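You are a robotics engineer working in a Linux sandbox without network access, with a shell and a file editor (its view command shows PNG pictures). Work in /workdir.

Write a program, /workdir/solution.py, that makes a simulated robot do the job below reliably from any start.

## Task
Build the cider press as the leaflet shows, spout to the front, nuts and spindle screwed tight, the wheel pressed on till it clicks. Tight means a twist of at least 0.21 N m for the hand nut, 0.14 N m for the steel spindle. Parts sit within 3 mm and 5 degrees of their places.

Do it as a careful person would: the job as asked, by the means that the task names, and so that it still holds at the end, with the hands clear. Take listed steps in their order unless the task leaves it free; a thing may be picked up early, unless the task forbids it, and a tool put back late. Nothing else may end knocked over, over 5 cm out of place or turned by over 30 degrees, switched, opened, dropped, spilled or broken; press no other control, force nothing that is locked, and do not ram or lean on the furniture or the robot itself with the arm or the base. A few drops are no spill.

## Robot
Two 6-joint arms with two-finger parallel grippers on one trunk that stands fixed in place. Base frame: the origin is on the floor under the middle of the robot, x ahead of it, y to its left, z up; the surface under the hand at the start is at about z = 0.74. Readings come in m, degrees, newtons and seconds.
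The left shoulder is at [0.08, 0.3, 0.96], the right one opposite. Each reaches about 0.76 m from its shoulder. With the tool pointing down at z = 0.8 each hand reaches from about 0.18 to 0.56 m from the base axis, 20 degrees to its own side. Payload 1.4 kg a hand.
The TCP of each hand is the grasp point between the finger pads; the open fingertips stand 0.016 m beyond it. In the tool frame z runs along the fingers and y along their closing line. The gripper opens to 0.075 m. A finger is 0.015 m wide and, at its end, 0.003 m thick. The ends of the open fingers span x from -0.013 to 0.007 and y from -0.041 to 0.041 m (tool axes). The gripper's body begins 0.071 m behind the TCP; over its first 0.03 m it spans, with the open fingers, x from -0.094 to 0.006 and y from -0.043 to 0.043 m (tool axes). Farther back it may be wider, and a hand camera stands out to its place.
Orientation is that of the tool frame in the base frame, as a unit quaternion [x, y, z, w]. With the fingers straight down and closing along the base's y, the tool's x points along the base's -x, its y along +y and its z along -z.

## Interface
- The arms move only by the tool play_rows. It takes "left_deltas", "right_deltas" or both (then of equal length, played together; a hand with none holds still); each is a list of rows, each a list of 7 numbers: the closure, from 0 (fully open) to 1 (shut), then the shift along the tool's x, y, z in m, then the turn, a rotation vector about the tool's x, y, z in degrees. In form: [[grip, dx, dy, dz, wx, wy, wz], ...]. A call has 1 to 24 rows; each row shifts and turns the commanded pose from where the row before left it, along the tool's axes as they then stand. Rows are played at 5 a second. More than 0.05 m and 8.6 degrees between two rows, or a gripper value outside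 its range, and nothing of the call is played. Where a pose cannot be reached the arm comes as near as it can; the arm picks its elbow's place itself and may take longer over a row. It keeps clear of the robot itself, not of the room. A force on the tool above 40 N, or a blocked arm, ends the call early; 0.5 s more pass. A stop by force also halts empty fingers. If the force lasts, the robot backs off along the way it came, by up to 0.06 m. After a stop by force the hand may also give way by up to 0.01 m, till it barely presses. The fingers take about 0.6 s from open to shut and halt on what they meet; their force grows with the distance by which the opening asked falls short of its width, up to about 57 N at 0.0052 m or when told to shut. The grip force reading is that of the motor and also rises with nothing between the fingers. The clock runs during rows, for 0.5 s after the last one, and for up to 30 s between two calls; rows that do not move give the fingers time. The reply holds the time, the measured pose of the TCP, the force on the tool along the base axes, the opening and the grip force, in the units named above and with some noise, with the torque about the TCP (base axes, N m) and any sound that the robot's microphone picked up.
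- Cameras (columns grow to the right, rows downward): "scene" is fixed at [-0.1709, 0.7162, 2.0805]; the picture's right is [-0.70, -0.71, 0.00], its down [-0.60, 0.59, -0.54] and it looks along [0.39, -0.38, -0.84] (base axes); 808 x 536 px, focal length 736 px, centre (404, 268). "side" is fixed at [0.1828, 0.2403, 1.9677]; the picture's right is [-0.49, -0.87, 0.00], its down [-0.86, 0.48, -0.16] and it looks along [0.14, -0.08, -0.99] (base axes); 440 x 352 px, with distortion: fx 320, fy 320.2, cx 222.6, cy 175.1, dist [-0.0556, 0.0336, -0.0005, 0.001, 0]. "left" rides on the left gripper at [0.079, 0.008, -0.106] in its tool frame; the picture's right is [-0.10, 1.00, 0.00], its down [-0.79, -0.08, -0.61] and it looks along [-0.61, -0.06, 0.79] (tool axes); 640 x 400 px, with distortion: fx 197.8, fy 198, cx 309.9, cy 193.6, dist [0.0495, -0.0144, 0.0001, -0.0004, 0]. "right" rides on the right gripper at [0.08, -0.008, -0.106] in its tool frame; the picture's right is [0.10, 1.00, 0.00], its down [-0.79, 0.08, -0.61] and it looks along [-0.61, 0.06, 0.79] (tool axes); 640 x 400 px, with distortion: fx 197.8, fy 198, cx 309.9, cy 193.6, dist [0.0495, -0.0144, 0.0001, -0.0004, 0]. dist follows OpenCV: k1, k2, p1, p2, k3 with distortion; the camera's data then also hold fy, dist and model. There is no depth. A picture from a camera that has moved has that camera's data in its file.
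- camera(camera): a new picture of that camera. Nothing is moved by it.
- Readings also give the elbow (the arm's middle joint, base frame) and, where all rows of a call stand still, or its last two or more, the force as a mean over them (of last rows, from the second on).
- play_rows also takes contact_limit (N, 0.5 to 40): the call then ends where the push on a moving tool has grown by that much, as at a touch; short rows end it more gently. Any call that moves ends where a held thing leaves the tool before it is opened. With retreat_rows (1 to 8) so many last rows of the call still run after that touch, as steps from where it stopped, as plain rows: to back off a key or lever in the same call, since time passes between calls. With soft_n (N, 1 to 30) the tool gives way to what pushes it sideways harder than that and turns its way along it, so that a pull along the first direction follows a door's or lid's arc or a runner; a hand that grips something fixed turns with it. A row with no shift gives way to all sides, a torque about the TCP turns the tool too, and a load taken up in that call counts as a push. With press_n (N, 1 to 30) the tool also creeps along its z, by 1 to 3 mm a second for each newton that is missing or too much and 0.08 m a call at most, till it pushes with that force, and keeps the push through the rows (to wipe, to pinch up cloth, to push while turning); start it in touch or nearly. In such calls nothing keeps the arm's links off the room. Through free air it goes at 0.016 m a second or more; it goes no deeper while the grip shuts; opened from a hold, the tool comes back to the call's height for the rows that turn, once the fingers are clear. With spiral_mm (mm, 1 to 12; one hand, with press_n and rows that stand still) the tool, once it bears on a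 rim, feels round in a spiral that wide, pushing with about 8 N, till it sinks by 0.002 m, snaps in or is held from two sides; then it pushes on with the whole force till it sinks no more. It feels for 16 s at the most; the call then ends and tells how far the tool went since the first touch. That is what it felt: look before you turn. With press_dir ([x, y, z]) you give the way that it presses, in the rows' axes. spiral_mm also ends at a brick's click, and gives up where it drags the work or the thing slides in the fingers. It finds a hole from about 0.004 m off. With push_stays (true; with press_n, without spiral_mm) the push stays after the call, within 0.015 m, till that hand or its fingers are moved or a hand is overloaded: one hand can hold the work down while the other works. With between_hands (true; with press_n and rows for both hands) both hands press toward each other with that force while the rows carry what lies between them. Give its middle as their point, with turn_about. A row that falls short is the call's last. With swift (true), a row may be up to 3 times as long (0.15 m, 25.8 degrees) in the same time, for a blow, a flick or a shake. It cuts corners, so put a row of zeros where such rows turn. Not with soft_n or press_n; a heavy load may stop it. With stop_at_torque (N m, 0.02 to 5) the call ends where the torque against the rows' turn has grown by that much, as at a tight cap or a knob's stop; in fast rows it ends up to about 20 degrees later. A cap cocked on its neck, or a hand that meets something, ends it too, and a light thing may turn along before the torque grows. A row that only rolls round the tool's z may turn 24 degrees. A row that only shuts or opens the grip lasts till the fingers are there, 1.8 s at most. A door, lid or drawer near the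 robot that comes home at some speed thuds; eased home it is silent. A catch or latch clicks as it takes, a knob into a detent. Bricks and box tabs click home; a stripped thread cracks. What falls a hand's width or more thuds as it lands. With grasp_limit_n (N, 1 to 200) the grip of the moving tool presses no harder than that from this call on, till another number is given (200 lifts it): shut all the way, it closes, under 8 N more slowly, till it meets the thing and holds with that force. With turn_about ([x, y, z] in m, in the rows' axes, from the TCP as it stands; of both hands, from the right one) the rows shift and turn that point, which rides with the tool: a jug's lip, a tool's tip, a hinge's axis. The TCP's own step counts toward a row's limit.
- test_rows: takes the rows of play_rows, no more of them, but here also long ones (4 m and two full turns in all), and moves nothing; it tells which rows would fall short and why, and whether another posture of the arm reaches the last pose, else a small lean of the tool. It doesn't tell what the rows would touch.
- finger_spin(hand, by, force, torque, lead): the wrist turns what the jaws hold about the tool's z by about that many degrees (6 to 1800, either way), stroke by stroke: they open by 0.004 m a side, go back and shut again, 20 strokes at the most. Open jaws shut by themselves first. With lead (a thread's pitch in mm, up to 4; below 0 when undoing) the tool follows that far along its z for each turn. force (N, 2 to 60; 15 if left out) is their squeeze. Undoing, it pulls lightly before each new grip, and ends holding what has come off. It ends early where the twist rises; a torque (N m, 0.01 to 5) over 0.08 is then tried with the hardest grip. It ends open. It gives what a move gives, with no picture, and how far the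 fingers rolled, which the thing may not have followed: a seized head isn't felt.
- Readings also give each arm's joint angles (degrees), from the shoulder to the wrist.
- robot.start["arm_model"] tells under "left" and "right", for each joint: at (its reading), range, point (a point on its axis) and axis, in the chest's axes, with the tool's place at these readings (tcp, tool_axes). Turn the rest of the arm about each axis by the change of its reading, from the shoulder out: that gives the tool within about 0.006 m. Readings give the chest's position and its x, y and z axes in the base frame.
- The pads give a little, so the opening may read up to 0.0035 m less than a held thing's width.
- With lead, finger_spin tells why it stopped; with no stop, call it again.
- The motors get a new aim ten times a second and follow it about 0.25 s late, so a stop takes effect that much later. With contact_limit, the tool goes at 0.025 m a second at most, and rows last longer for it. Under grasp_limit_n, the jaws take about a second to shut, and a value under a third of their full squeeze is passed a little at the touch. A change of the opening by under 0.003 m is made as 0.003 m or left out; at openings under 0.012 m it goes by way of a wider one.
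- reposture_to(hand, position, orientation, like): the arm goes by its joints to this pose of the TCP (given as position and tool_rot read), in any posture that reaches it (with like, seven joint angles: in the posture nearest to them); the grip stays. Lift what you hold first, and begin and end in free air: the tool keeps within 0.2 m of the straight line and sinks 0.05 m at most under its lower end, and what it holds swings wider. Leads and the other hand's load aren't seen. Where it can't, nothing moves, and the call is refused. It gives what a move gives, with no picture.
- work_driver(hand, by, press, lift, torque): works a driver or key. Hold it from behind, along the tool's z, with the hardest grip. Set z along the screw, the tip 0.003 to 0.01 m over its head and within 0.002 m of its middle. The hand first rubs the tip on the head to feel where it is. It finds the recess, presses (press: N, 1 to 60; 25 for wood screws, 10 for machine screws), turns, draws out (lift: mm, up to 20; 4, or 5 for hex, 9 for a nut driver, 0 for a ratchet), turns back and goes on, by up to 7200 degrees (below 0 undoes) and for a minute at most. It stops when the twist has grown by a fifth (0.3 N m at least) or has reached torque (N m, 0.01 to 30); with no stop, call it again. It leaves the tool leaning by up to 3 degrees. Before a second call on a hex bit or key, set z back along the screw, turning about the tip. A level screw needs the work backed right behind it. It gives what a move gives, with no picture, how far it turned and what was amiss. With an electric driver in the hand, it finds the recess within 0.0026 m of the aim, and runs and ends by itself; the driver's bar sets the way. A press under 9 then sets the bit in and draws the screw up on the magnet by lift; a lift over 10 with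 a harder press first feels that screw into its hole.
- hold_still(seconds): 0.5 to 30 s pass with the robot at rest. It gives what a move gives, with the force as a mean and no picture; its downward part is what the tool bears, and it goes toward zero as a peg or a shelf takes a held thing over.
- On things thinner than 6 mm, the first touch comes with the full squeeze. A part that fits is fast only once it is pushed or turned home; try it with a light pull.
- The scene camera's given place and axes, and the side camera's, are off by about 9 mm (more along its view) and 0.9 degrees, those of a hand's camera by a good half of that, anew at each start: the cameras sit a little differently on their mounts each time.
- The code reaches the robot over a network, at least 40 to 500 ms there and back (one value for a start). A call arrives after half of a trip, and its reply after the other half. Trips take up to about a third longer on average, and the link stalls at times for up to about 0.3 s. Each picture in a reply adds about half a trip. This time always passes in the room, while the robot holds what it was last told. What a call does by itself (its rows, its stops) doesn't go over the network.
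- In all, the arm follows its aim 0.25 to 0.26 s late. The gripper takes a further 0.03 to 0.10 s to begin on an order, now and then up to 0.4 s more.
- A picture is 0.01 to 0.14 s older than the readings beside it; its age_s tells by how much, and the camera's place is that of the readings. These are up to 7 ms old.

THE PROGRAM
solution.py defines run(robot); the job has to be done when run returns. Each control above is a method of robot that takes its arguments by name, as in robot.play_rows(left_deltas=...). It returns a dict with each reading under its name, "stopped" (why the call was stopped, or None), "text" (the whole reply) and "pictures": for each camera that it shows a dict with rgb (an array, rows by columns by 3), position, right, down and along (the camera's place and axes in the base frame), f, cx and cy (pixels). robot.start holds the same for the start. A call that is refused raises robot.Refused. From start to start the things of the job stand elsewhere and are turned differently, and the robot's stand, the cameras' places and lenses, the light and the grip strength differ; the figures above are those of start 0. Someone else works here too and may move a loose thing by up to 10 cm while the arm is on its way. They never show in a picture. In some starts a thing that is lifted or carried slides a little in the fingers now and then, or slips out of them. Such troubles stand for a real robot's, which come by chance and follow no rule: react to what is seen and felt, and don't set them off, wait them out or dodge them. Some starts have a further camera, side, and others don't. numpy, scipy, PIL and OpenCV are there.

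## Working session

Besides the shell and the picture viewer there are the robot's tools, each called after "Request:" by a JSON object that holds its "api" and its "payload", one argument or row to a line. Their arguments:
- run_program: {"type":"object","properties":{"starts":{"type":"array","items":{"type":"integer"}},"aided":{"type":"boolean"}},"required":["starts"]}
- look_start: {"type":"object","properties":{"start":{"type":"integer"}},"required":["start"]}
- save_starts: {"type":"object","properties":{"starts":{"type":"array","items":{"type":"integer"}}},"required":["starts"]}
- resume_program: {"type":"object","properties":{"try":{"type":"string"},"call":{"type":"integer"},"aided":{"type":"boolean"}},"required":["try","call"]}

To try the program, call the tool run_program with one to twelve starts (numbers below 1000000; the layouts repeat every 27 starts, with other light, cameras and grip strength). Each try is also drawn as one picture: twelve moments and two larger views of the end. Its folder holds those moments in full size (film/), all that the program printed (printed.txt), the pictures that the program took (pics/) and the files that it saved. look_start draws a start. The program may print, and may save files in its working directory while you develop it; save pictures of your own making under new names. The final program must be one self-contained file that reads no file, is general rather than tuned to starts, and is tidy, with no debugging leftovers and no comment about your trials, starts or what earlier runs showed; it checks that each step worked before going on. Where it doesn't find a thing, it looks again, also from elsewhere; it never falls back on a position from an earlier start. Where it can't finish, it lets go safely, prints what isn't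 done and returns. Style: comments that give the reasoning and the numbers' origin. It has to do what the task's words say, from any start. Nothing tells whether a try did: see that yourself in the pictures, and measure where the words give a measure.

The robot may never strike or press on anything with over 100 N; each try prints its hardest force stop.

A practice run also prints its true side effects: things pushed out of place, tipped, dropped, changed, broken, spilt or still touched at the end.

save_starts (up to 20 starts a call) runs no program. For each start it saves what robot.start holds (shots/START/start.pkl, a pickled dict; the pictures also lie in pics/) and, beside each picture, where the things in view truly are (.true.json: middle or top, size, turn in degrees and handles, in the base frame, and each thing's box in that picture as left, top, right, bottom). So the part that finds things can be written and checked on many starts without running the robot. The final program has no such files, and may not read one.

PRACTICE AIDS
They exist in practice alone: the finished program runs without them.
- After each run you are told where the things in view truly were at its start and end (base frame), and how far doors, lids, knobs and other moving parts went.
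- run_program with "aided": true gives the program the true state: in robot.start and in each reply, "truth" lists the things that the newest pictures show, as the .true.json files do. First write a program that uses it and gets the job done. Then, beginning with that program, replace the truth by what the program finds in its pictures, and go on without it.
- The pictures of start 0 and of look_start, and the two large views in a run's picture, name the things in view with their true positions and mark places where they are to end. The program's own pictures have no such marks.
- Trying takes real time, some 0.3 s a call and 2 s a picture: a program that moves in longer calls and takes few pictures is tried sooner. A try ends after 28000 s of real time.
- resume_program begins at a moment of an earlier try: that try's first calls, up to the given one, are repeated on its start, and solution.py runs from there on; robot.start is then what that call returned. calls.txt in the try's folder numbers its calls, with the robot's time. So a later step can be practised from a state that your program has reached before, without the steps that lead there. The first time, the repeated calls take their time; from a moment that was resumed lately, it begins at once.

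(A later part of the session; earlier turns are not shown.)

```bash
cd /workdir/dev; cat src/70_routes.py src/75_holds.py src/80_survey.py
```

```text
# --------------------------------------------------------------------------------------
# Keeping clear: of the table, the things, the other arm and the robot's own stand.
# --------------------------------------------------------------------------------------

STAND_FRONT = 0.13


def clearance(arm, joints, opening, scene, extra=0.0, carried=None):
    """For each posture the least free room, as a share of the room wanted there; under 0 is a collision.

    The room wanted grows from 1.5 mm at the fingertips, which the camera watches, to 9 mm at the rest of
    the arm, and is at least `extra`.  `carried` is a shape with its pose in the tool's axes.
    """
    fingers = finger_points(round(opening / MM))
    cloud = np.zeros((0, 3)) if carried is None else apply(carried[1], carried[0].cloud)
    radii = np.r_[BALLS[:, 4] * MM, fingers[:, 3], np.zeros(len(cloud))]
    wanted = np.r_[np.full(len(BALLS), 9 * MM), 1.5 * MM + 1.2 * fingers[:, 3], np.full(len(cloud), 2 * MM)]
    on_hand = np.r_[BALLS[:, 0] == 6, np.ones(len(radii) - len(BALLS), bool)]
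    shares = []
    for chunk in np.array_split(np.arange(len(joints)), 1 + len(joints) // 120):
        links = arm.links(joints[chunk])
        points = np.concatenate([balls_at(links), apply(links[-1], np.vstack([fingers[:, :3], cloud]))], 1)
        room = np.maximum(wanted, np.broadcast_to(extra, len(joints))[chunk, None])
        gaps = np.where(on_hand, np.minimum(points[..., 2] - arm.floor, points[..., 0] - STAND_FRONT), 1)
        for upper in np.flatnonzero(BALLS[:, 0] == 1):
            gaps = np.minimum(gaps, np.where(on_hand, size(points - points[:, [upper]]) - radii[upper], 1))
        flat, within = points.reshape(-1, 3), (radii + 2.5 * room).ravel()
        for shape, pose in scene:
            close = np.flatnonzero(((flat - apply(pose, shape.middle)) ** 2).sum(1) < (shape.radius + within) ** 2)
            if len(close):
                found = shape.distances(apply(inverse(pose), flat[close]), within[close])
                gaps.ravel()[close] = np.minimum(gaps.ravel()[close], found)
        shares.append(np.minimum((gaps - radii) / room, 2.5).min(1))
    return np.concatenate(shares)


def leaning(place, heading, tilt, roll=0.0):
    """A tool that leans from straight down toward a heading; with roll 0 its camera is underneath."""
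    return moved(turn_z(heading) @ turn_y(180 - tilt) @ turn_z(roll), place)


def heading_to(hand, place):
    return np.degrees(np.arctan2(*(place - shoulder(hand)[:3, 3])[..., 1::-1].T))


def travel(one, other):
    """Rough measure of the way between two postures, in tens of degrees of a large joint."""
    return size((one - other) * [1, 1, 1, 0.5, 0.5, 0.35]) / 10


def route(arm, goal, scene, opening, spare, rng):
    """Postures that lead to the goal with some room to spare, less only near the two ends.  None if there are none."""
    carried = arm.cargo()
    ends = np.array([arm.joints, goal])
    tools = arm.tool(ends)
    least = np.minimum(clearance(arm, ends, opening, scene, carried=carried) - 0.1, 0.9)

    def is_free(one, other):
        joints = np.linspace(one, other, 4 + int(7 * travel(one, other)))
        steps = to_step((inverse(tools)[:, None] @ arm.tool(joints)).reshape(-1, 4, 4))
        away = (size(steps[:, :3]) + 0.002 * size(steps[:, 3:])).reshape(2, -1)
        needed = np.minimum(least[:, None] + 15 * np.maximum(away - 0.02, 0), 0.9).min(0)
        extra = spare * np.minimum(away.min(0) / 0.06, 1)
        return all((clearance(arm, joints[k::3], opening, scene, extra[k::3], carried) > needed[k::3]).all()
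                   for k in range(3))

    stops = []
    for tool in tools:
        inward = -unit((tool[:3, 3] - shoulder(arm.hand)[:3, 3]) * [1, 1, 0])
        for way in (inward, -tool[:3, 2], np.array([-1.0, 0, 0])):
            stops += [moved(tool, up * UP + back * way) for up, back in
                      ((0.05, 0), (0.13, 0), (0.02, 0.07), (0.07, 0.06), (0.16, 0.08), (0.04, 0.16), (0.22, 0.15))
                      if back or way is inward]
        stops += [moved(tool, 0.035 * turn_z(heading)[:3, 0] + 0.008 * UP) for heading in range(0, 360, 45)]
    blend = ends[0] + rng.random((30, 1)) * (ends[1] - ends[0])
    raised = blend + rng.normal([0, -22, 8, 0, 0, 0], [8, 14, 18, 18, 12, 12], (30, 6))
    nodes = np.vstack([arm.joints_to(np.array(stops)), raised])
    nodes = nodes[np.isfinite(strain(nodes))]
    nodes = np.vstack([ends, nodes[clearance(arm, nodes, opening, scene, spare / 2, carried) > 0.9]])
    # Shortest way first; a leg is checked only when it is about to be used.
    queue, before = [(0.0, 0.0, 0, 0)], {}
    for _ in range(1500):
        if not queue:
            break
        _, cost, node, last = heapq.heappop(queue)
        if node in before or (node and not is_free(nodes[last], nodes[node])):
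            continue
        before[node] = last
        if node == 1:
            path = [1]
            while before[path[-1]]:
                path.append(before[path[-1]])
            return nodes[path[::-1]]
        for k in set(range(len(nodes))) - set(before):
            further = cost + travel(nodes[node], nodes[k]) + 0.5
            heapq.heappush(queue, (further + 2 * travel(nodes[k], goal), further, k, node))
    return None


def viewpoint(arm, target, distance, scene, rng, unlike=(), extra=0.025):
    """A free posture from which the camera sees the target unhidden, unlike the given postures if it can be."""
    count = 500
    # The fingers hide the lower half of the picture; its free part lies round this ray in the tool's axes.
    rays = unit(np.c_[np.full(count, -0.2), rng.uniform(-0.35, 0.35, count), np.ones(count)])
    ahead = arm.mount[:3, 3] + rays * distance * rng.uniform(0.85, 1.2, (count, 1))
    tools = leaning(target, heading_to(arm.hand, target) + rng.uniform(-70, 70, count), rng.uniform(-15, 65, count),
                    rng.uniform(-95, 95, count)) @ shift(*-ahead.T)
    joints = arm.joints_to(tools)
    cost = strain(joints) + 0.1 * travel(joints, arm.joints) + 0.02 * lean_of(tools @ turn_x(180))
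    for seen in unlike:
        cost = cost + 4 * np.exp(-travel(joints, seen) / 3)
    best = np.argsort(cost)[:min(np.isfinite(cost).sum(), 120)]
    if len(best):
        for k in best[clearance(arm, joints[best], WIDEST, scene, extra, arm.cargo()) > 1]:
            eye = arm.camera(joints[k])[:3, 3]
            sight = target - eye
            if first_hits(shift(*eye), unit(sight)[None], scene)[0][0] > size(sight) - 0.03:
                return joints[k]
    return None
# --------------------------------------------------------------------------------------
# Choosing how to hold a part.  Upright the tool reaches only 0.49 m, so it has to lean, and it
# can lean only about the closing line.  A hold must suit both ends of the part's way.
# --------------------------------------------------------------------------------------

# A hand comes in along its fingers from this far.
STANDOFF = 0.04
# A part is carried to this far above where it meets its seat.
ABOVE = 0.012
# Above this cost a way is cramped enough to be worth setting the part down for another hold.
AWKWARD = 7.0


@functools.cache
def holds_of(kind):
    """Every way to hold a kind of part: the grip of each, and the tool's pose in the part's frame."""
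    turns = (turn_y(np.arange(0, 360, 3))[:, None] @ turn_z(np.array([0, 180]))).reshape(-1, 4, 4)
    return np.repeat(kind.grips, len(turns)), np.concatenate([grip.pose @ turns @ shift(z=-grip.depth) for grip in kind.grips])


def lean_cost(tools):
    """The more a tool leans, the longer is the lever of a downward push on its soft wrist."""
    return 0.3 * (lean_of(tools @ turn_x(180)) / 45) ** 2


def effort(arm, kind, tools, grips, pose, rise, scene, enough=0.15):
    """Cost of each tool pose at a part that has this pose: coming in, backing off, shutting, and lifting by `rise`."""
    cost = lean_cost(tools) + [grip.cost / 2 for grip in grips]
    hardest, least = np.zeros(len(tools)), np.full(len(tools), np.inf)
    for back, up, shut in ((0, 0, False), (0, 0, True), (STANDOFF, 0, False), (0, rise, True),
                           (STANDOFF / 2, 0, False), (0, rise / 2, True)):
        left = np.flatnonzero(np.isfinite(hardest) & (least > enough))
        if not len(left):
            break
        joints = arm.joints_to(moved(tools[left] @ shift(z=-back), up * UP))
        hardest[left] = np.maximum(hardest[left], strain(joints))
        for grip in set(grips[left]):
            own = np.isfinite(hardest[left]) & (grips[left] == grip)
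            if own.any():
                room = clearance(arm, joints[own], grip.width if shut else grip.opening,
                                 scene + [(kind.shape, pose)] * (not shut))
                least[left[own]] = np.minimum(least[left[own]], room)
    cramped = 2 * np.maximum(1.6 - least, 0) ** 2 + 12 * np.maximum(0.6 - least, 0)
    return np.where(least > enough, cost + hardest + cramped, np.inf)


class Site:
    """A pose at which an arm takes or leaves a part, with the cost and the part's best turn for each hold."""

    def __init__(self, arm, kind, pose, rise, scene, chosen=None, turns=None):
        grips, holds = holds_of(kind)
        self.arm, self.pose, self.rise = arm, pose, rise
        tools = (pose @ (kind.alike if turns is None else turns))[:, None] @ holds
        # The calibration shifts the joints by a few degrees at most, so the plain model can sort out the rest.
        plain = joints_for(arm.hand, tools)
        worth = ((plain > LOW - 2) & (plain < HIGH + 2)).all(-1) & (plain[..., 2] > STRAIGHT + 0.1)
        turn, hold = np.nonzero(worth if chosen is None else worth & chosen)
        self.costs = np.full(worth.shape, np.inf)
        self.costs[turn, hold] = effort(arm, kind, tools[turn, hold], grips[hold], pose, rise, scene)
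        self.cost, self.turn = self.costs.min(0), self.costs.argmin(0)


class InHand:
    """Stands in for the site at which to take a part that is held already."""

    def __init__(self, thing):
        self.arm, kind = thing.holder, thing.kind
        steps = to_step((thing.pose @ kind.alike[:, None] @ holds_of(kind)[1]).reshape(-1, 4, 4))
        off = (size(steps[:, :3]) + 0.002 * size(steps[:, 3:])).reshape(kind.turns, -1).min(0)
        self.cost = np.where(off == off.min(), 0, np.inf)
# --------------------------------------------------------------------------------------
# Getting about, and getting to know the table.
# --------------------------------------------------------------------------------------

# High up and out to its own side, an arm is in nobody's way or view.
PARKED = {hand: np.array([52 * side, -8, 85, 55, 0, 0]) for hand, side in SIDE.items()}


def missing(thing):
    thing.lost = True
    return Trouble(f"the {thing.kind.name} is not where it was")


class Bench:
    def __init__(self, robot):
        self.arms = [Arm(robot, hand) for hand in SIDE]
        self.world = World(self.arms)
        self.rng = np.random.default_rng(0)
        # All that is taken for granted of the base: it stands somewhere within reach, about square to the robot.
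        self.base = self.world.add(BASE, shift(0.57, 0.05, TABLE_Z), (0.08, 0.14, 0.0001, 0.01, 0.01, 8))

    def look(self, arm):
        return self.world.look(arm)

    def obstacles(self, arm, without=()):
        return self.world.scene([arm.held, *without]) + self.world.other(arm).outline()

    def go(self, arm, joints, opening=None):
        """Go to a posture by a free way, and the more slowly the narrower that is."""
        arm.pin()
        opening = arm.opening if opening is None else opening
        width = max(opening, arm.width) if arm.held is None else arm.width
        for spare, pace in ((0.015, 1.0), (0.008, 0.6), (0.004, 0.35)):
            stops = route(arm, joints, self.obstacles(arm), width, spare, self.rng)
            if stops is not None:
                return arm.follow(stops, pace * (1.0 if arm.held is None else 0.7), opening=opening)
        raise Trouble(f"no free way was found for the {arm.hand} arm")

    def is_parked(self, arm):
        return travel(arm.joints, PARKED[arm.hand]) < 0.5

    def park(self, arm):
        if not self.is_parked(arm):
            self.go(arm, PARKED[arm.hand])

    def view(self, arm, target, distance, unlike=()):
        """A picture of a place, or None if this arm cannot see it."""
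        for farther in (1, 1.2, 1.45):
            joints = viewpoint(arm, np.asarray(target), distance * farther, self.obstacles(arm), self.rng, unlike)
            if joints is not None:
                self.go(arm, joints, WIDEST if arm.held is None else None)
                return Shot(arm, self.world.other(arm))
        return None

    def get_clear(self, arm):
        """After a mishap: open an empty hand and draw it back, then go straight up till there is room."""
        arm.pin(arm.read)
        tool = arm.tool()
        if arm.held is None and arm.opening == 0:
            arm.set_fingers(arm.width + 0.012)
        if arm.held is None and np.isfinite(strain(arm.joints_to(tool @ shift(z=-STANDOFF)))):
            arm.follow(arm.line(tool := tool @ shift(z=-STANDOFF)), 0.3)
        heights = np.arange(0.03, 0.14, 0.01)
        joints = arm.joints_to(moved(tool, heights[:, None] * UP))
        room = clearance(arm, joints, arm.width, self.obstacles(arm), 0.01, arm.cargo())
        room = np.where(np.isfinite(strain(joints)), np.minimum(room, 1), -np.inf)
        if np.isfinite(room.max()):
            arm.follow(arm.line(arm.tool(joints[room.argmax()])), 0.2, free=False)

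    def views_of(self, target, distance, seen):
        """Pictures of a place from ever new sides, by the nearer arm if it can.  `seen` gathers them."""
        for arm in sorted(self.arms, key=lambda arm: size(target - shoulder(arm.hand)[:3, 3]) + (arm.held is not None)):
            for _ in range(3):
                if size(target - shoulder(arm.hand)[:3, 3]) > 0.85 + distance / 2:
                    break
                self.park(self.world.other(arm))
                shot = self.view(arm, target, distance, [shot.joints for shot in seen if shot.arm is arm])
                if shot is None:
                    break
                self.world.absorb(shot)
                seen.append(shot)
                yield shot

    def confirm(self, thing, seen):
        """Whether close pictures show a thing where it is thought to be: one of them plainly, or two fairly."""
        margin = -0.1
        for _ in itertools.islice(self.views_of(thing.middle(), 0.18 + 0.6 * thing.kind.shape.radius, seen), 3):
            margin += min(thing.points / 30, 1) * (thing.match - thing.least - 0.15)
            if not -0.3 < margin < 0.05:
                break
        return margin >= 0.05

    def find(self, thing):
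        """Look for a thing: where it was, then round that place, then all over the table."""
        if thing.carrier() is not thing:
            self.find(thing.carrier())
        kind, before, on, last, shots = thing.kind, thing.pose, thing.on, thing.middle(), []
        group = [thing, *self.world.riders(thing)]
        if kind is RACK and len(group) > 1:
            kind = rack_with([scaled(inverse(before) @ each.pose, 1 / MM) for each in group[1:]], 1)
        self.world.loosen(thing, NUDGED)
        found = self.confirm(thing, shots)
        for middle, half in ((last, (0.14, 0.14)), (last, (0.2, 0.2)), self.whole_table()):
            if found:
                break
            self.world.put(thing, before, ASKEW, on=on)
            if middle is last:
                list(itertools.islice(self.views_of(last * [1, 1, 0] + TABLE_Z * UP, 0.2 + half[0], shots), 2))
            else:
                shots += [shot for arm in self.arms for shot in self.look_over(arm)]
            known = self.world.scene(group)
            for share, pose in Chart(shots, known, middle, half).likely(kind, kind.rests + kind.falls, known, self.rng)[:2]:
                if not found and share > thing.least:
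                    self.world.put(thing, pose, spread_of(pose))
                    found = self.confirm(thing, shots)
                    thing.seated &= not found
                self.report("find %s %.2f %s tilt %.0f %s" % (kind.name, share, thing.middle().round(3), lean_of(pose), found), thing, None, self.arms[0])
        for each in group:
            each.misses = 0
        if not found:
            self.world.put(thing, before, ASKEW, on=on)
            raise Trouble(f"the {kind.name} was not found")
        thing.lost = False

    def calibrate(self, arm):
        """Learn an arm's errors from the fixed base, seen in postures as unlike as can be."""
        # The base is still bare, so a picture counts only if it shows nearly all the edges that it should.
        shots, good, usual, self.base.least = [], 0, self.base.least, 0.72
        for _ in range(14):
            target = self.base.pose[:3, 3] + self.rng.normal(0, 0.03 if good else 0.06, 3) * [1, 1, 0]
            shot = self.view(arm, target, 0.43 if good < 2 else 0.38, [shot.joints for shot in shots])
            if shot is not None:
                shots.append(shot)
                if good >= 3 or self.world.steer(shot, self.base):
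                    self.world.absorb(shot)
                    good += self.base.confirmed()
            if good == 5:
                self.base.least = usual
                return shots
        raise Trouble(f"the {arm.hand} camera did not find the base")

    def whole_table(self):
        """Middle and half sizes of the stretch of table round the base that an arm could reach."""
        return self.base.pose[:3, 3] - (0.03, 0, 0), (0.26, 0.64)

    def look_over(self, arm):
        """Pictures of the arm's own half of the table, each so far ahead of the base and to the side of it."""
        shots = []
        self.park(self.world.other(arm))
        for ahead, aside in ((-0.17, 0.05), (-0.13, 0.27), (0.1, 0.25), (0.05, 0.47), (-0.13, 0.47)):
            shot = self.view(arm, self.base.pose[:3, 3] + [ahead, aside * SIDE[arm.hand], 0], 0.37)
            if shot is not None:
                self.world.absorb(shot)
                shots.append(shot)
        return shots

    def add(self, kind, pose):
        if kind is FULL_RACK:
            rack = self.world.add(RACK, pose, SEEN_FROM_AFAR)
            for slot in RACK_SLOTS:
                self.world.add(STAVE, pose @ scaled(slot, MM), SEATED, on=rack)
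        else:
            self.world.add(kind, pose, spread_of(pose))

    def table_outline(self):
        """What is surely table: all that lies between the things.  The spindle may have rolled over the edge."""
        corners = [apply(thing.pose, thing.kind.shape.corners) for thing in self.world.things if thing.kind is not SPINDLE]
        return ConvexHull(np.vstack(corners)[:, :2]).equations

    def survey(self):
        shots = []
        for arm in self.arms:
            # Back and up is free: the arm came from there, and the rods stand farther out.
            arm.pin(moved(arm.read, (-0.04, 0, 0.11)))
        for arm in self.arms:
            self.park(self.world.other(arm))
            shots += self.calibrate(arm) + self.look_over(arm)
        self.world.anchor(self.base)
        # Steel is grey like the table and known only by edges, so it is sought when the rest can be left out.
        for kinds in ((FULL_RACK, BEAM, HOOP, RING, RAM, WHEEL, CUP, NUT, NUT), (PAN,), (SPINDLE,)):
            chart = Chart(shots, self.world.scene(), *self.whole_table())
            for kind in kinds:
                share, pose = chart.likely(kind, kind.rests, self.world.scene(), self.rng)[0]
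                self.add(kind, pose)
                # True finds have shares of about 0.7 to 0.95, false ones up to 0.6.
                self.world.things[-1].lost = share < 0.7 and kind not in (FULL_RACK, CUP)
                self.report("%s %.2f" % (kind.name, share), None, None, self.arms[0])
            for shot in shots:
                self.world.absorb(shot)
        for thing in self.world.things:
            thing.misses = 0
        for arm in self.arms:
            arm.floor = TABLE_Z
        self.table = self.table_outline()
```

```bash
cd /workdir/dev; cat src/85_handling.py src/88_screwing.py src/90_building.py
```

```text
# --------------------------------------------------------------------------------------
# Taking parts and setting them into their seats.
# --------------------------------------------------------------------------------------

# The narrowest lead-ins take about a millimetre.
AIM = 0.0008


class Seat:
    """A part's place on another thing, in mm.

    The two first meet when the part is `entry` over that place.  From `free` over it the part is guided
    well enough to slide home by its weight.  There it can shift by `play` and lean by `sway` degrees.
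    A part that `spins` fits in any turn.
    """

    def __init__(self, kind, on, pose, entry, free=0, play=0.4, sway=0.3, spins=False, thread=None):
        self.kind, self.on, self.relative = kind, on, scaled(pose, MM)
        self.entry, self.free, self.play, self.sway = entry * MM, free * MM, play * MM, sway
        self.spins, self.thread = spins, thread
        self.turns = turn_z(np.arange(ROUND) * 360 / ROUND) if spins else kind.alike
        self.rise = self.entry - self.free + ABOVE
        # The part that is meant for it, and the turn in which that goes in.
        self.thing, self.turn = None, np.eye(4)
        self.done, self.failures = False, 0

    def pose(self, height=0.0):
        return moved(self.on.pose @ self.relative @ self.turn, height * UP)

    def site(self, arm, scene):
        firm = np.array([not grip.in_passing for grip in holds_of(self.kind)[0]])
        return Site(arm, self.kind, self.pose(self.free), self.rise, scene, firm, self.turns)

    def misfit(self, thing):
        """The step from the seat to the thing, in the turn in which it is nearest."""
        steps = to_step(inverse(self.pose() @ self.turns) @ thing.place())
        return steps[size(steps[:, 3:]).argmin()]

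    def has(self, thing):
        """Whether a thing has passed the seat's mouth."""
        off = self.misfit(thing)
        return off[2] < (self.free + min(self.entry, 0.016)) / 2 and size(off[:2]) < 0.004 + self.play \
            and size(off[3:5]) < 12

    def fits(self, thing):
        """Whether a thing is home, as far as a picture tells: to about 2 mm and 2.5 degrees."""
        off = self.misfit(thing)
        return self.has(thing) and off[2] < 0.0022 and size(off[3:5]) < 2.5 + 1.5 * self.sway


class Handler(Bench):
    def look_at_held(self, thing, slide=1.0):
        """See how a thing sits between the fingers.  It may have slid, so the search widens till it is found."""
        self.world.loosen(thing, slide * GRIPPED)
        shot = self.look(thing.holder)
        for wider in (3, 6):
            if thing.points > 20 and thing.match < thing.least + 0.15:
                self.world.loosen(thing, wider * GRIPPED)
                self.world.absorb(shot, thing)
        if thing.holder.is_empty():
            raise Trouble(f"the {thing.kind.name} has slipped out of the fingers")

    def reach_for(self, thing, arm, grip, hold):
        """Bring the open fingers round a thing, looking on the way.  `hold` is the tool's pose in its frame."""

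        def tool(back):
            return thing.place() @ hold @ shift(z=-back)

        if thing.holder is None:
            self.park(self.world.other(arm))
        self.go(arm, arm.joints_to(tool(STANDOFF)), grip.opening)
        if thing.holder is None and not thing.seated:
            self.world.loosen(thing.carrier(), NUDGED)
        for back in (STANDOFF, 0.02, 0):
            if back < STANDOFF:
                arm.follow(arm.line(tool(back)), 0.5)
                arm.settle(tool(back), 0.0012)
            self.look(arm)
            if not thing.confirmed() and thing.points > (20 if back == STANDOFF else 30):
                raise missing(thing)
        arm.settle(tool(0), AIM)
        arm.grip = grip

    def shut_on(self, thing, arm, force=200):
        arm.set_fingers(0, grasp_limit_n=force)
        if arm.is_empty() or not -0.0045 < arm.width - arm.grip.width < 0.0035:
            thing.lost = thing.holder is None
            raise Trouble(f"the fingers closed to {arm.width / MM:.0f} mm on the {thing.kind.name}")

    def take(self, thing, site, hold):
        """Grip a thing in the given way, lift it, and see how it sits between the fingers."""
        arm, giver, kind = site.arm, thing.holder, thing.kind
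        if giver is arm:
            return
        grips, holds = holds_of(kind)
        grip, turn = grips[hold], kind.alike[site.turn[hold]]
        self.reach_for(thing, arm, grip, turn @ holds[hold])
        self.shut_on(thing, arm)
        # The pads bring the gripped faces square to the closing line and to its middle.
        faces = inverse(arm.tool()) @ thing.place() @ turn @ grip.pose
        square = from_step(np.r_[0, 0, 0, np.degrees(np.cross(faces[:3, 1], [0, np.sign(faces[1, 1]), 0]))])
        faces = moved(square @ moved(faces, -faces[:3, 3]), faces[:3, 3] * [1, 0, 1])
        self.world.put(thing, faces @ inverse(turn @ grip.pose), GRIPPED, holder=arm)
        thing.seated = False
        if giver is None:
            arm.follow(arm.line(moved(arm.tool(), site.rise * UP)), 0.3, free=False)
        else:
            self.back_off(giver)
        # A stave's foot is hard to tell from the rack behind it.
        if kind is not STAVE:
            self.look_at_held(thing, 0)

    def back_off(self, arm):
        arm.set_fingers(arm.grip.opening)
        arm.follow(arm.line(arm.tool() @ shift(z=-STANDOFF)), 0.5)

    def carry_to(self, thing, seat):
        """Carry a held thing to above its seat, in the best of the turns in which it fits there."""
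        arm, kind = thing.holder, thing.kind
        tools = seat.pose(seat.free) @ seat.turns @ inverse(thing.pose)
        self.park(self.world.other(arm))
        costs = effort(arm, kind, tools, np.repeat(arm.grip, len(tools)), seat.pose(seat.free), seat.rise,
                       self.obstacles(arm), -0.2)
        if not np.isfinite(costs.min()):
            raise Trouble(f"the {kind.name} cannot be brought to its place as it is held")
        seat.turn = seat.turn @ seat.turns[costs.argmin()]
        self.go(arm, arm.joints_to(moved(tools[costs.argmin()], seat.rise * UP)))

    def hover(self, thing, entry):
        """Bring a held thing to where the shoulder alone will lower it to this pose, till a picture shows it there."""
        arm = thing.holder
        for attempt in range(6):
            self.look_at_held(thing, attempt == 0)
            foot = thing.pose[:3, 3]
            tool = arm.raised(entry() @ inverse(thing.pose), foot, 0.0055)
            if not arm.settle(tool, AIM, foot, 0.0022, lenience=1 + 0.12 * attempt):
                return

    def enter(self, thing, seat):
        """One try to lower a held thing into its seat."""
        arm = thing.holder

        def way(side, aside, lean, height):
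            return seat.pose(height) @ shift(side * aside) @ turn_y(side * lean)

        # The ends of a slot have no lead-in.  So a stave goes in by one corner and then slides to that end:
        # the far one, where the wrist's give takes it anyway, unless leaning that way overstretches the arm.
        side = np.sign((thing.place()[:3, 3] - arm.links()[3][:3, 3]) @ seat.pose()[:3, 0]) * (thing.kind is STAVE)
        side = min((side, -side), key=lambda choice: (choice != side) * 0.6 + strain(
            arm.joints_to(way(choice, -0.002, 2.5, seat.entry + 0.005) @ inverse(thing.pose))))
        self.hover(thing, lambda: way(side, -0.002, 2.5, seat.entry - 0.001))
        self.report("hover", thing, seat)
        if not np.isfinite(strain(arm.joints_to(seat.pose(seat.free) @ inverse(thing.pose)))):
            raise Trouble(f"the {thing.kind.name} cannot be brought to its place as it is held")
        dip = seat.pose(seat.entry - 0.001)[2, 3] - thing.place()[2, 3]
        stops = [arm.raised(arm.tool(), thing.pose[:3, 3], dip)]
        stops += [way(side, 0.0007, 2, seat.entry - 0.004) @ inverse(thing.pose)] * abs(int(side))
        stops += [seat.pose(seat.free) @ inverse(thing.pose)]
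        for start, stop in zip([arm.tool()] + stops, stops):
            # A joint that is turned back at once overshoots, so the way goes on from where the thing has got to.
            if arm.tool()[2, 3] > stop[2, 3] - 0.002:
                arm.follow(arm.line(stop, start), 0.08 + 2 * size((stop - start)[:3, 3]), free=False)
            self.report("down", thing, seat)

    def is_in(self, thing, seat):
        """Look whether a held thing has passed the mouth of its seat.  Touching the pan may have shifted that."""
        if seat.on.kind in (PAN, RING):
            self.world.loosen(self.world.all_of(PAN)[0], CREEP)
        self.look_at_held(thing, 0.5)
        self.report("look", thing, seat)
        return seat.has(thing)

    def coax(self, thing):
        """Rub a thing that has caught round in a widening spiral with a light push, so that it finds its way in."""
        arm, turns = thing.holder, np.linspace(0, 1, 21)[1:]
        radii = 0.0022 * np.minimum(np.minimum(2.5 * turns, 1), 8 * (1 - turns))
        tools = moved(arm.tool(), turn_z(900 * turns)[:, :3, 0] * radii[:, None] - 0.003 * turns[:, None] * UP)
        arm.follow(arm.joints_to(tools), 0.05, free=False, press=1.5)
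        arm.push([0.7, 0])

    def insert(self, thing, seat):
        """Get a held thing into its seat.  Where it catches, coax it; failing that, lift it and aim anew."""
        arm = thing.holder
        for _ in range(6):
            self.enter(thing, seat)
            if self.is_in(thing, seat):
                return
            self.coax(thing)
            if self.is_in(thing, seat):
                return
            rise = max(seat.entry + 0.007 - seat.misfit(thing)[2], 0.004)
            arm.follow(arm.line(moved(arm.tool(), rise * UP)), 0.15, free=False)
            arm.pin()
        raise Trouble(f"the {thing.kind.name} did not go into its seat")

    def off_axis(self, pose):
        return (pose - self.base.pose)[:3, 3] * [1, 1, 0]

    def centre(self, thing, seat):
        """Bring a held thing onto the axis of the press, within the play of its seat, just short of resting there."""
        arm = thing.holder
        for attempt in range(5):
            off = seat.misfit(thing)
            if size(self.off_axis(thing.place())) < 0.0007 + 0.00015 * attempt and off[2] < seat.free + 0.002:
                return
            home = thing.place() @ inverse(from_step(off))
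            goal = moved(home, seat.free * UP - self.off_axis(home))
            arm.settle(goal @ inverse(thing.pose), 0.0005, thing.pose[:3, 3], 0.0015, 2, free=False)
            self.is_in(thing, seat)

    def press_home(self, thing):
        """Push ever harder till a click is heard.  Push fits take up to 25 N, and the joints' friction about 5."""
        arm = thing.holder
        joints, force = arm.joints, 0
        while not any(sound in arm.sounds for sound in ("snap", "click")) and force < 36:
            force += 4
            arm.push([force - 2, force, force], joints=joints)
            self.report("press %d" % force, thing, None)
        arm.push([*np.linspace(force, 0, 6), 0], joints=joints)
        if not any(sound in arm.sounds for sound in ("snap", "click")):
            raise Trouble(f"the {thing.kind.name} did not click")

    def let_go(self, thing, seat):
        """Open the hand, draw it back, and see that the thing sits as it should."""
        arm = thing.holder
        # Like turns cannot be told apart, so the part's frame may as well be that of its seat.
        seat.turn = seat.turn @ turn_z(yaw_of(inverse(seat.pose()) @ thing.place())) if seat.spins else np.eye(4)
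        self.world.put(thing, seat.pose(), ASKEW, on=seat.on)
        self.back_off(arm)
        for _ in itertools.chain([self.look(arm)], itertools.islice(self.views_of(thing.middle(), 0.25, []), 3)):
            self.report("left", thing, seat, arm)
            if thing.confirmed() and seat.fits(thing):
                play, twist = seat.play + 0.0002, 90 if seat.spins else 1.5
                self.world.tie(thing, seat.on, seat.misfit(thing), (play, play, 0.0005, seat.sway, seat.sway, twist))
                thing.seated = True
                return
            self.world.loosen(thing, ASKEW)
        raise Trouble(f"the {thing.kind.name} sits askew") if thing.confirmed() else missing(thing)
# --------------------------------------------------------------------------------------
# Screwing.  An upright tool does not reach the threads, so the leaning hand swings round them.
# --------------------------------------------------------------------------------------

# A grip of 25 N slips at about 0.5 N m, so a stroke that runs into the seat does no harm.
RUNNING_GRIP = 25
# How far a part on its thread may be off what a stroke should have made of it.
STROKE = (0.0001, 0.0001, 0.0004, 0.1, 0.1, 3)


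class Thread:
    """Pitch, and height on the base at which the part comes to bear, in mm; the twist that is asked for in N m."""

    def __init__(self, pitch, home, tight):
        self.pitch, self.home = pitch * MM, home * MM
        # The joints' friction alone reads as up to 0.1 N m, and the twist should hold with half to spare.
        self.reading = 1.5 * tight + 0.12


class Screwer(Fetcher):
    def best_stroke(self, thing, travel, whim):
        """The arm, hold and length for strokes that can go on till the part has sunk by `travel`."""
        kind, (grips, holds), strokes = thing.kind, holds_of(thing.kind), []
        for arm in self.arms:
            site = Site(arm, kind, moved(thing.pose, -travel * UP), travel, self.world.scene([thing]), grips == grips[0])
            costs = site.costs + self.rng.uniform(0, whim, site.costs.shape)
            # A stroke ends on a like turn of the part, so that the next grip meets two flats again.
            for count in range(1, 1 + kind.turns * 135 // 360):
                costs = np.maximum(site.costs, np.roll(costs, 1, 0))
                turn, hold = np.unravel_index(costs.argmin(), costs.shape)
                length = count * 360 / kind.turns
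                strokes.append((costs.min() + 200 / length, arm, kind.alike[turn] @ holds[hold], length))
        cost, arm, hold, length = min(strokes, key=lambda stroke: stroke[0])
        if not np.isfinite(cost):
            raise NoWay(f"no hand can turn the {kind.name}")
        return arm, hold, length

    def screw(self, thing, thread, whim):
        """Turn a part down its thread, and on till it is tight."""

        def to_go():
            return (inverse(self.base.pose) @ thing.pose)[2, 3] - thread.home

        def arc(start, end):
            yaws = np.linspace(start, end, 2 + int(abs(end - start) / 7))[1:]
            return arm.joints_to(thing.pose @ turn_z(-yaws) @ shift(z=-thread.pitch * yaws / 360 * (end > start)) @ hold)

        arm, hold, length = self.best_stroke(thing, max(to_go(), 0.001), whim)
        self.reach_for(thing, arm, thing.kind.grips[0], hold)
        lead, first = thread.pitch * length / 360, thing.pose
        self.report("strokes %s %d tilt %d" % (arm.hand, length, lean_of(hold @ turn_x(180))), thing, None, arm)
        for stroke in range(int(max(to_go(), 0) / lead + 900 / length)):
            # A picture tells the height to about 0.5 mm.  Near the seat the twist is felt every few degrees.
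            near, turned, twist = to_go() < lead + 0.0006, 0, 0
            # The part lags the hand a little.  Every stroke ends at the same place, so that this does not add up.
            end = length + yaw_of(inverse(first) @ thing.pose)
            self.shut_on(thing, arm, 200 if near else RUNNING_GRIP)
            while turned < end and twist < thread.reading:
                further = min(turned + (end if not near else 10 if twist < 0.1 else 5), end)
                arm.follow(arc(turned, further), free=False, press=1.5 * (stroke < 3))
                turned, twist = further, arm.reply[arm.hand + "_torque"][2]
                self.report("turn %d %.1f %.2f %.1f" % (stroke, turned, twist, to_go() / MM), thing, None, arm)
            if twist >= thread.reading:
                arm.push([0, 0])
                thing.pose = thing.pose @ turn_z(-turned) @ shift(z=-thread.pitch * turned / 360)
                self.back_off(arm)
                self.world.loosen(thing, STROKE)
                self.look(arm)
                if to_go() > 0.002:
                    raise Trouble(f"the {thing.kind.name} sticks {to_go() / MM:.0f} mm above its seat")
                return
            arm.set_fingers(arm.grip.opening)
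            thing.pose = thing.pose @ turn_z(length - end) @ shift(z=-lead)
            arm.follow(arc(length, 0))
            arm.pin()
            self.world.loosen(thing, STROKE)
            self.look(arm)
            arm.settle(thing.pose @ hold, 0.0015, tries=2)
        raise Trouble(f"the {thing.kind.name} did not get tight")
# --------------------------------------------------------------------------------------
# The job, step by step as on the leaflet.
# --------------------------------------------------------------------------------------

# A part with this much play or more is set onto the axis of the press by sight.
ROOMY = 0.0009
# How many mishaps one part may have before the job is given up.
PATIENCE = 10


class Builder(Screwer):
    def plan(self):
        """The seats in the leaflet's order.  Heights follow from the parts' sizes, the lead-ins from their edges."""
        base = self.base
        pan, ring, hoop, beam, spindle = (self.world.all_of(kind)[0] for kind in (PAN, RING, HOOP, BEAM, SPINDLE))
        # The hoop takes the top 12 mm of the staves.
        hoop_z = SLOT_FLOOR + STAVE_TOP - 12
        return [Seat(PAN, base, shift(z=PLATE_TOP), entry=9, free=2, play=2),
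                Seat(RING, pan, shift(z=PAN_FLOOR), entry=8, free=2.5, play=0.9),
                *(Seat(STAVE, ring, turn_z(45 * k) @ shift(60.4, 0, SLOT_FLOOR) @ turn_z(90), entry=16, free=8, sway=2)
                  for k in range(8)),
                Seat(HOOP, ring, shift(z=hoop_z), entry=12, free=3, play=3),
                Seat(RAM, hoop, shift(z=BOSS_TOP - PAN_FLOOR - hoop_z), entry=101, free=3, play=3),
                Seat(BEAM, base, shift(z=SHOULDER_Z) @ turn_z(90), entry=ROD_TOP - SHOULDER_Z, free=3),
                # A nut slides 10.5 mm down its rod before it bites, the spindle 25.5 mm down its hole.
                *(Seat(NUT, base, shift(0, y, ROD_TOP - 10.5), entry=10.5, spins=True,
                       thread=Thread(1.25, SHOULDER_Z + BEAM_TOP, 0.21)) for y in (-ROD_Y, ROD_Y)),
                Seat(SPINDLE, beam, shift(z=BEAM_TOP - 25.5), entry=25.5, free=5, spins=True,
                     thread=Thread(1.75, PLATE_TOP + BOSS_TOP + RAM_TOP + 1, 0.14)),
                Seat(WHEEL, spindle, shift(z=66.7), entry=11.6, free=3, spins=True)]

    def order_staves(self):
        """Sort the staves' seats so that none bars the way to a later one.

        The order is found from its end: last comes the seat that is easiest with all the others filled.
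        """
        seats = [seat for seat in self.seats if seat.kind is STAVE]
        first = self.seats.index(seats[0])
        takes = np.array([[self.site_of(stave, seats[0], arm).cost for arm in self.arms] for stave in self.world.all_of(STAVE)])
        while seats:
            last = min(seats, key=lambda seat: self.costs_to(
                seat, takes, self.world.scene() + [(STAVE.shape, other.pose()) for other in seats if other is not seat]).mean())
            seats.remove(last)
            self.seats[first + len(seats)] = last
        self.report(" ".join("%d" % (round(yaw_of(seat.relative) / 45 - 2) % 8) for seat in self.seats if seat.kind is STAVE), None, None, self.arms[0])

    def true_up(self, thing):
        """Take a seated part again and centre it, if it has come to rest near the 3 mm that are allowed."""
        seat = next(seat for seat in self.seats if seat.thing is thing)
        for _ in range(2):
            if size(self.off_axis(thing.pose)) > 0.0018:
                self.fetch([thing], seat)
                self.centre(thing, seat)
                self.let_go(thing, seat)

    def fit(self, seat):
        """Bring a part into its seat, from whatever state an earlier mishap has left it in."""
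        if seat.thing is None or not (seat.thing.seated and seat.has(seat.thing)):
            loose = [each for each in self.world.all_of(seat.kind) if not each.seated]
            thing = self.fetch([each for each in loose if each.holder or seat.has(each)][:1] or loose, seat)
            if not seat.has(thing):
                thing.holder.sounds = ""
                self.carry_to(thing, seat)
                self.insert(thing, seat)
            if seat.play >= ROOMY:
                self.centre(thing, seat)
            if seat.kind is WHEEL:
                self.press_home(thing)
            self.let_go(thing, seat)
        if seat.thread:
            self.screw(seat.thing, seat.thread, seat.failures)
        if seat.kind is RAM:
            self.true_up(seat.on)
        if seat.play >= ROOMY:
            self.true_up(seat.thing)
        if seat.kind is RING:
            self.order_staves()
        seat.done = True

    def recover(self):
        """Find out what the hands still hold, and get them clear."""
        for arm in self.arms:
            thing = arm.held
            arm.note(arm.robot.hold_still(seconds=1))
            if thing is not None and arm.is_empty():
                below = moved(thing.kind.rests[0], thing.middle() * [1, 1, 0] + TABLE_Z * UP)
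                self.world.put(thing, below, ROLLING)
                thing.lost = True
            if not self.is_parked(arm):
                self.get_clear(arm)

    def look_for_strays(self):
        """Find the things that pictures have not shown in their places.  Staves are loose till the hoop is on."""
        hoop, = self.world.all_of(HOOP)
        for thing in self.world.things:
            loose = not thing.seated or (thing.kind is STAVE and not hoop.seated)
            if thing.holder is None and thing is not self.base and (thing.lost or (loose and thing.misses > 1)):
                self.find(thing)
        for seat in self.seats:
            seat.done = seat.done and seat.thing.seated

    def build(self):
        troubled = False
        while seat := self.next_seat():
            try:
                if troubled:
                    self.recover()
                self.look_for_strays()
                self.fit(seat := self.next_seat())
                troubled = False
            except Trouble as trouble:
                print(f"While fitting the {seat.kind.name}: {trouble}.")
                troubled, seat.failures = True, seat.failures + (3 if isinstance(trouble, NoWay) else 1)
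                if seat.failures > PATIENCE:
                    raise

    def leave(self):
        """Put down what is still held, and take the hands away."""
        for arm in self.arms:
            with contextlib.suppress(Trouble):
                if arm.held is not None:
                    self.put_aside(arm.held)
            with contextlib.suppress(Trouble):
                self.park(arm)


def run(robot):
    builder = Builder(robot)
    try:
        builder.survey()
        builder.seats = builder.plan()
        builder.build()
        print("The cider press is built.")
    except (Trouble, robot.Refused) as trouble:
        left = [seat.kind.name for seat in builder.seats if not seat.done]
        print(f"Given up: {trouble}.  Not done: {', '.join(left) or 'all of it'}.")
    builder.leave()
```

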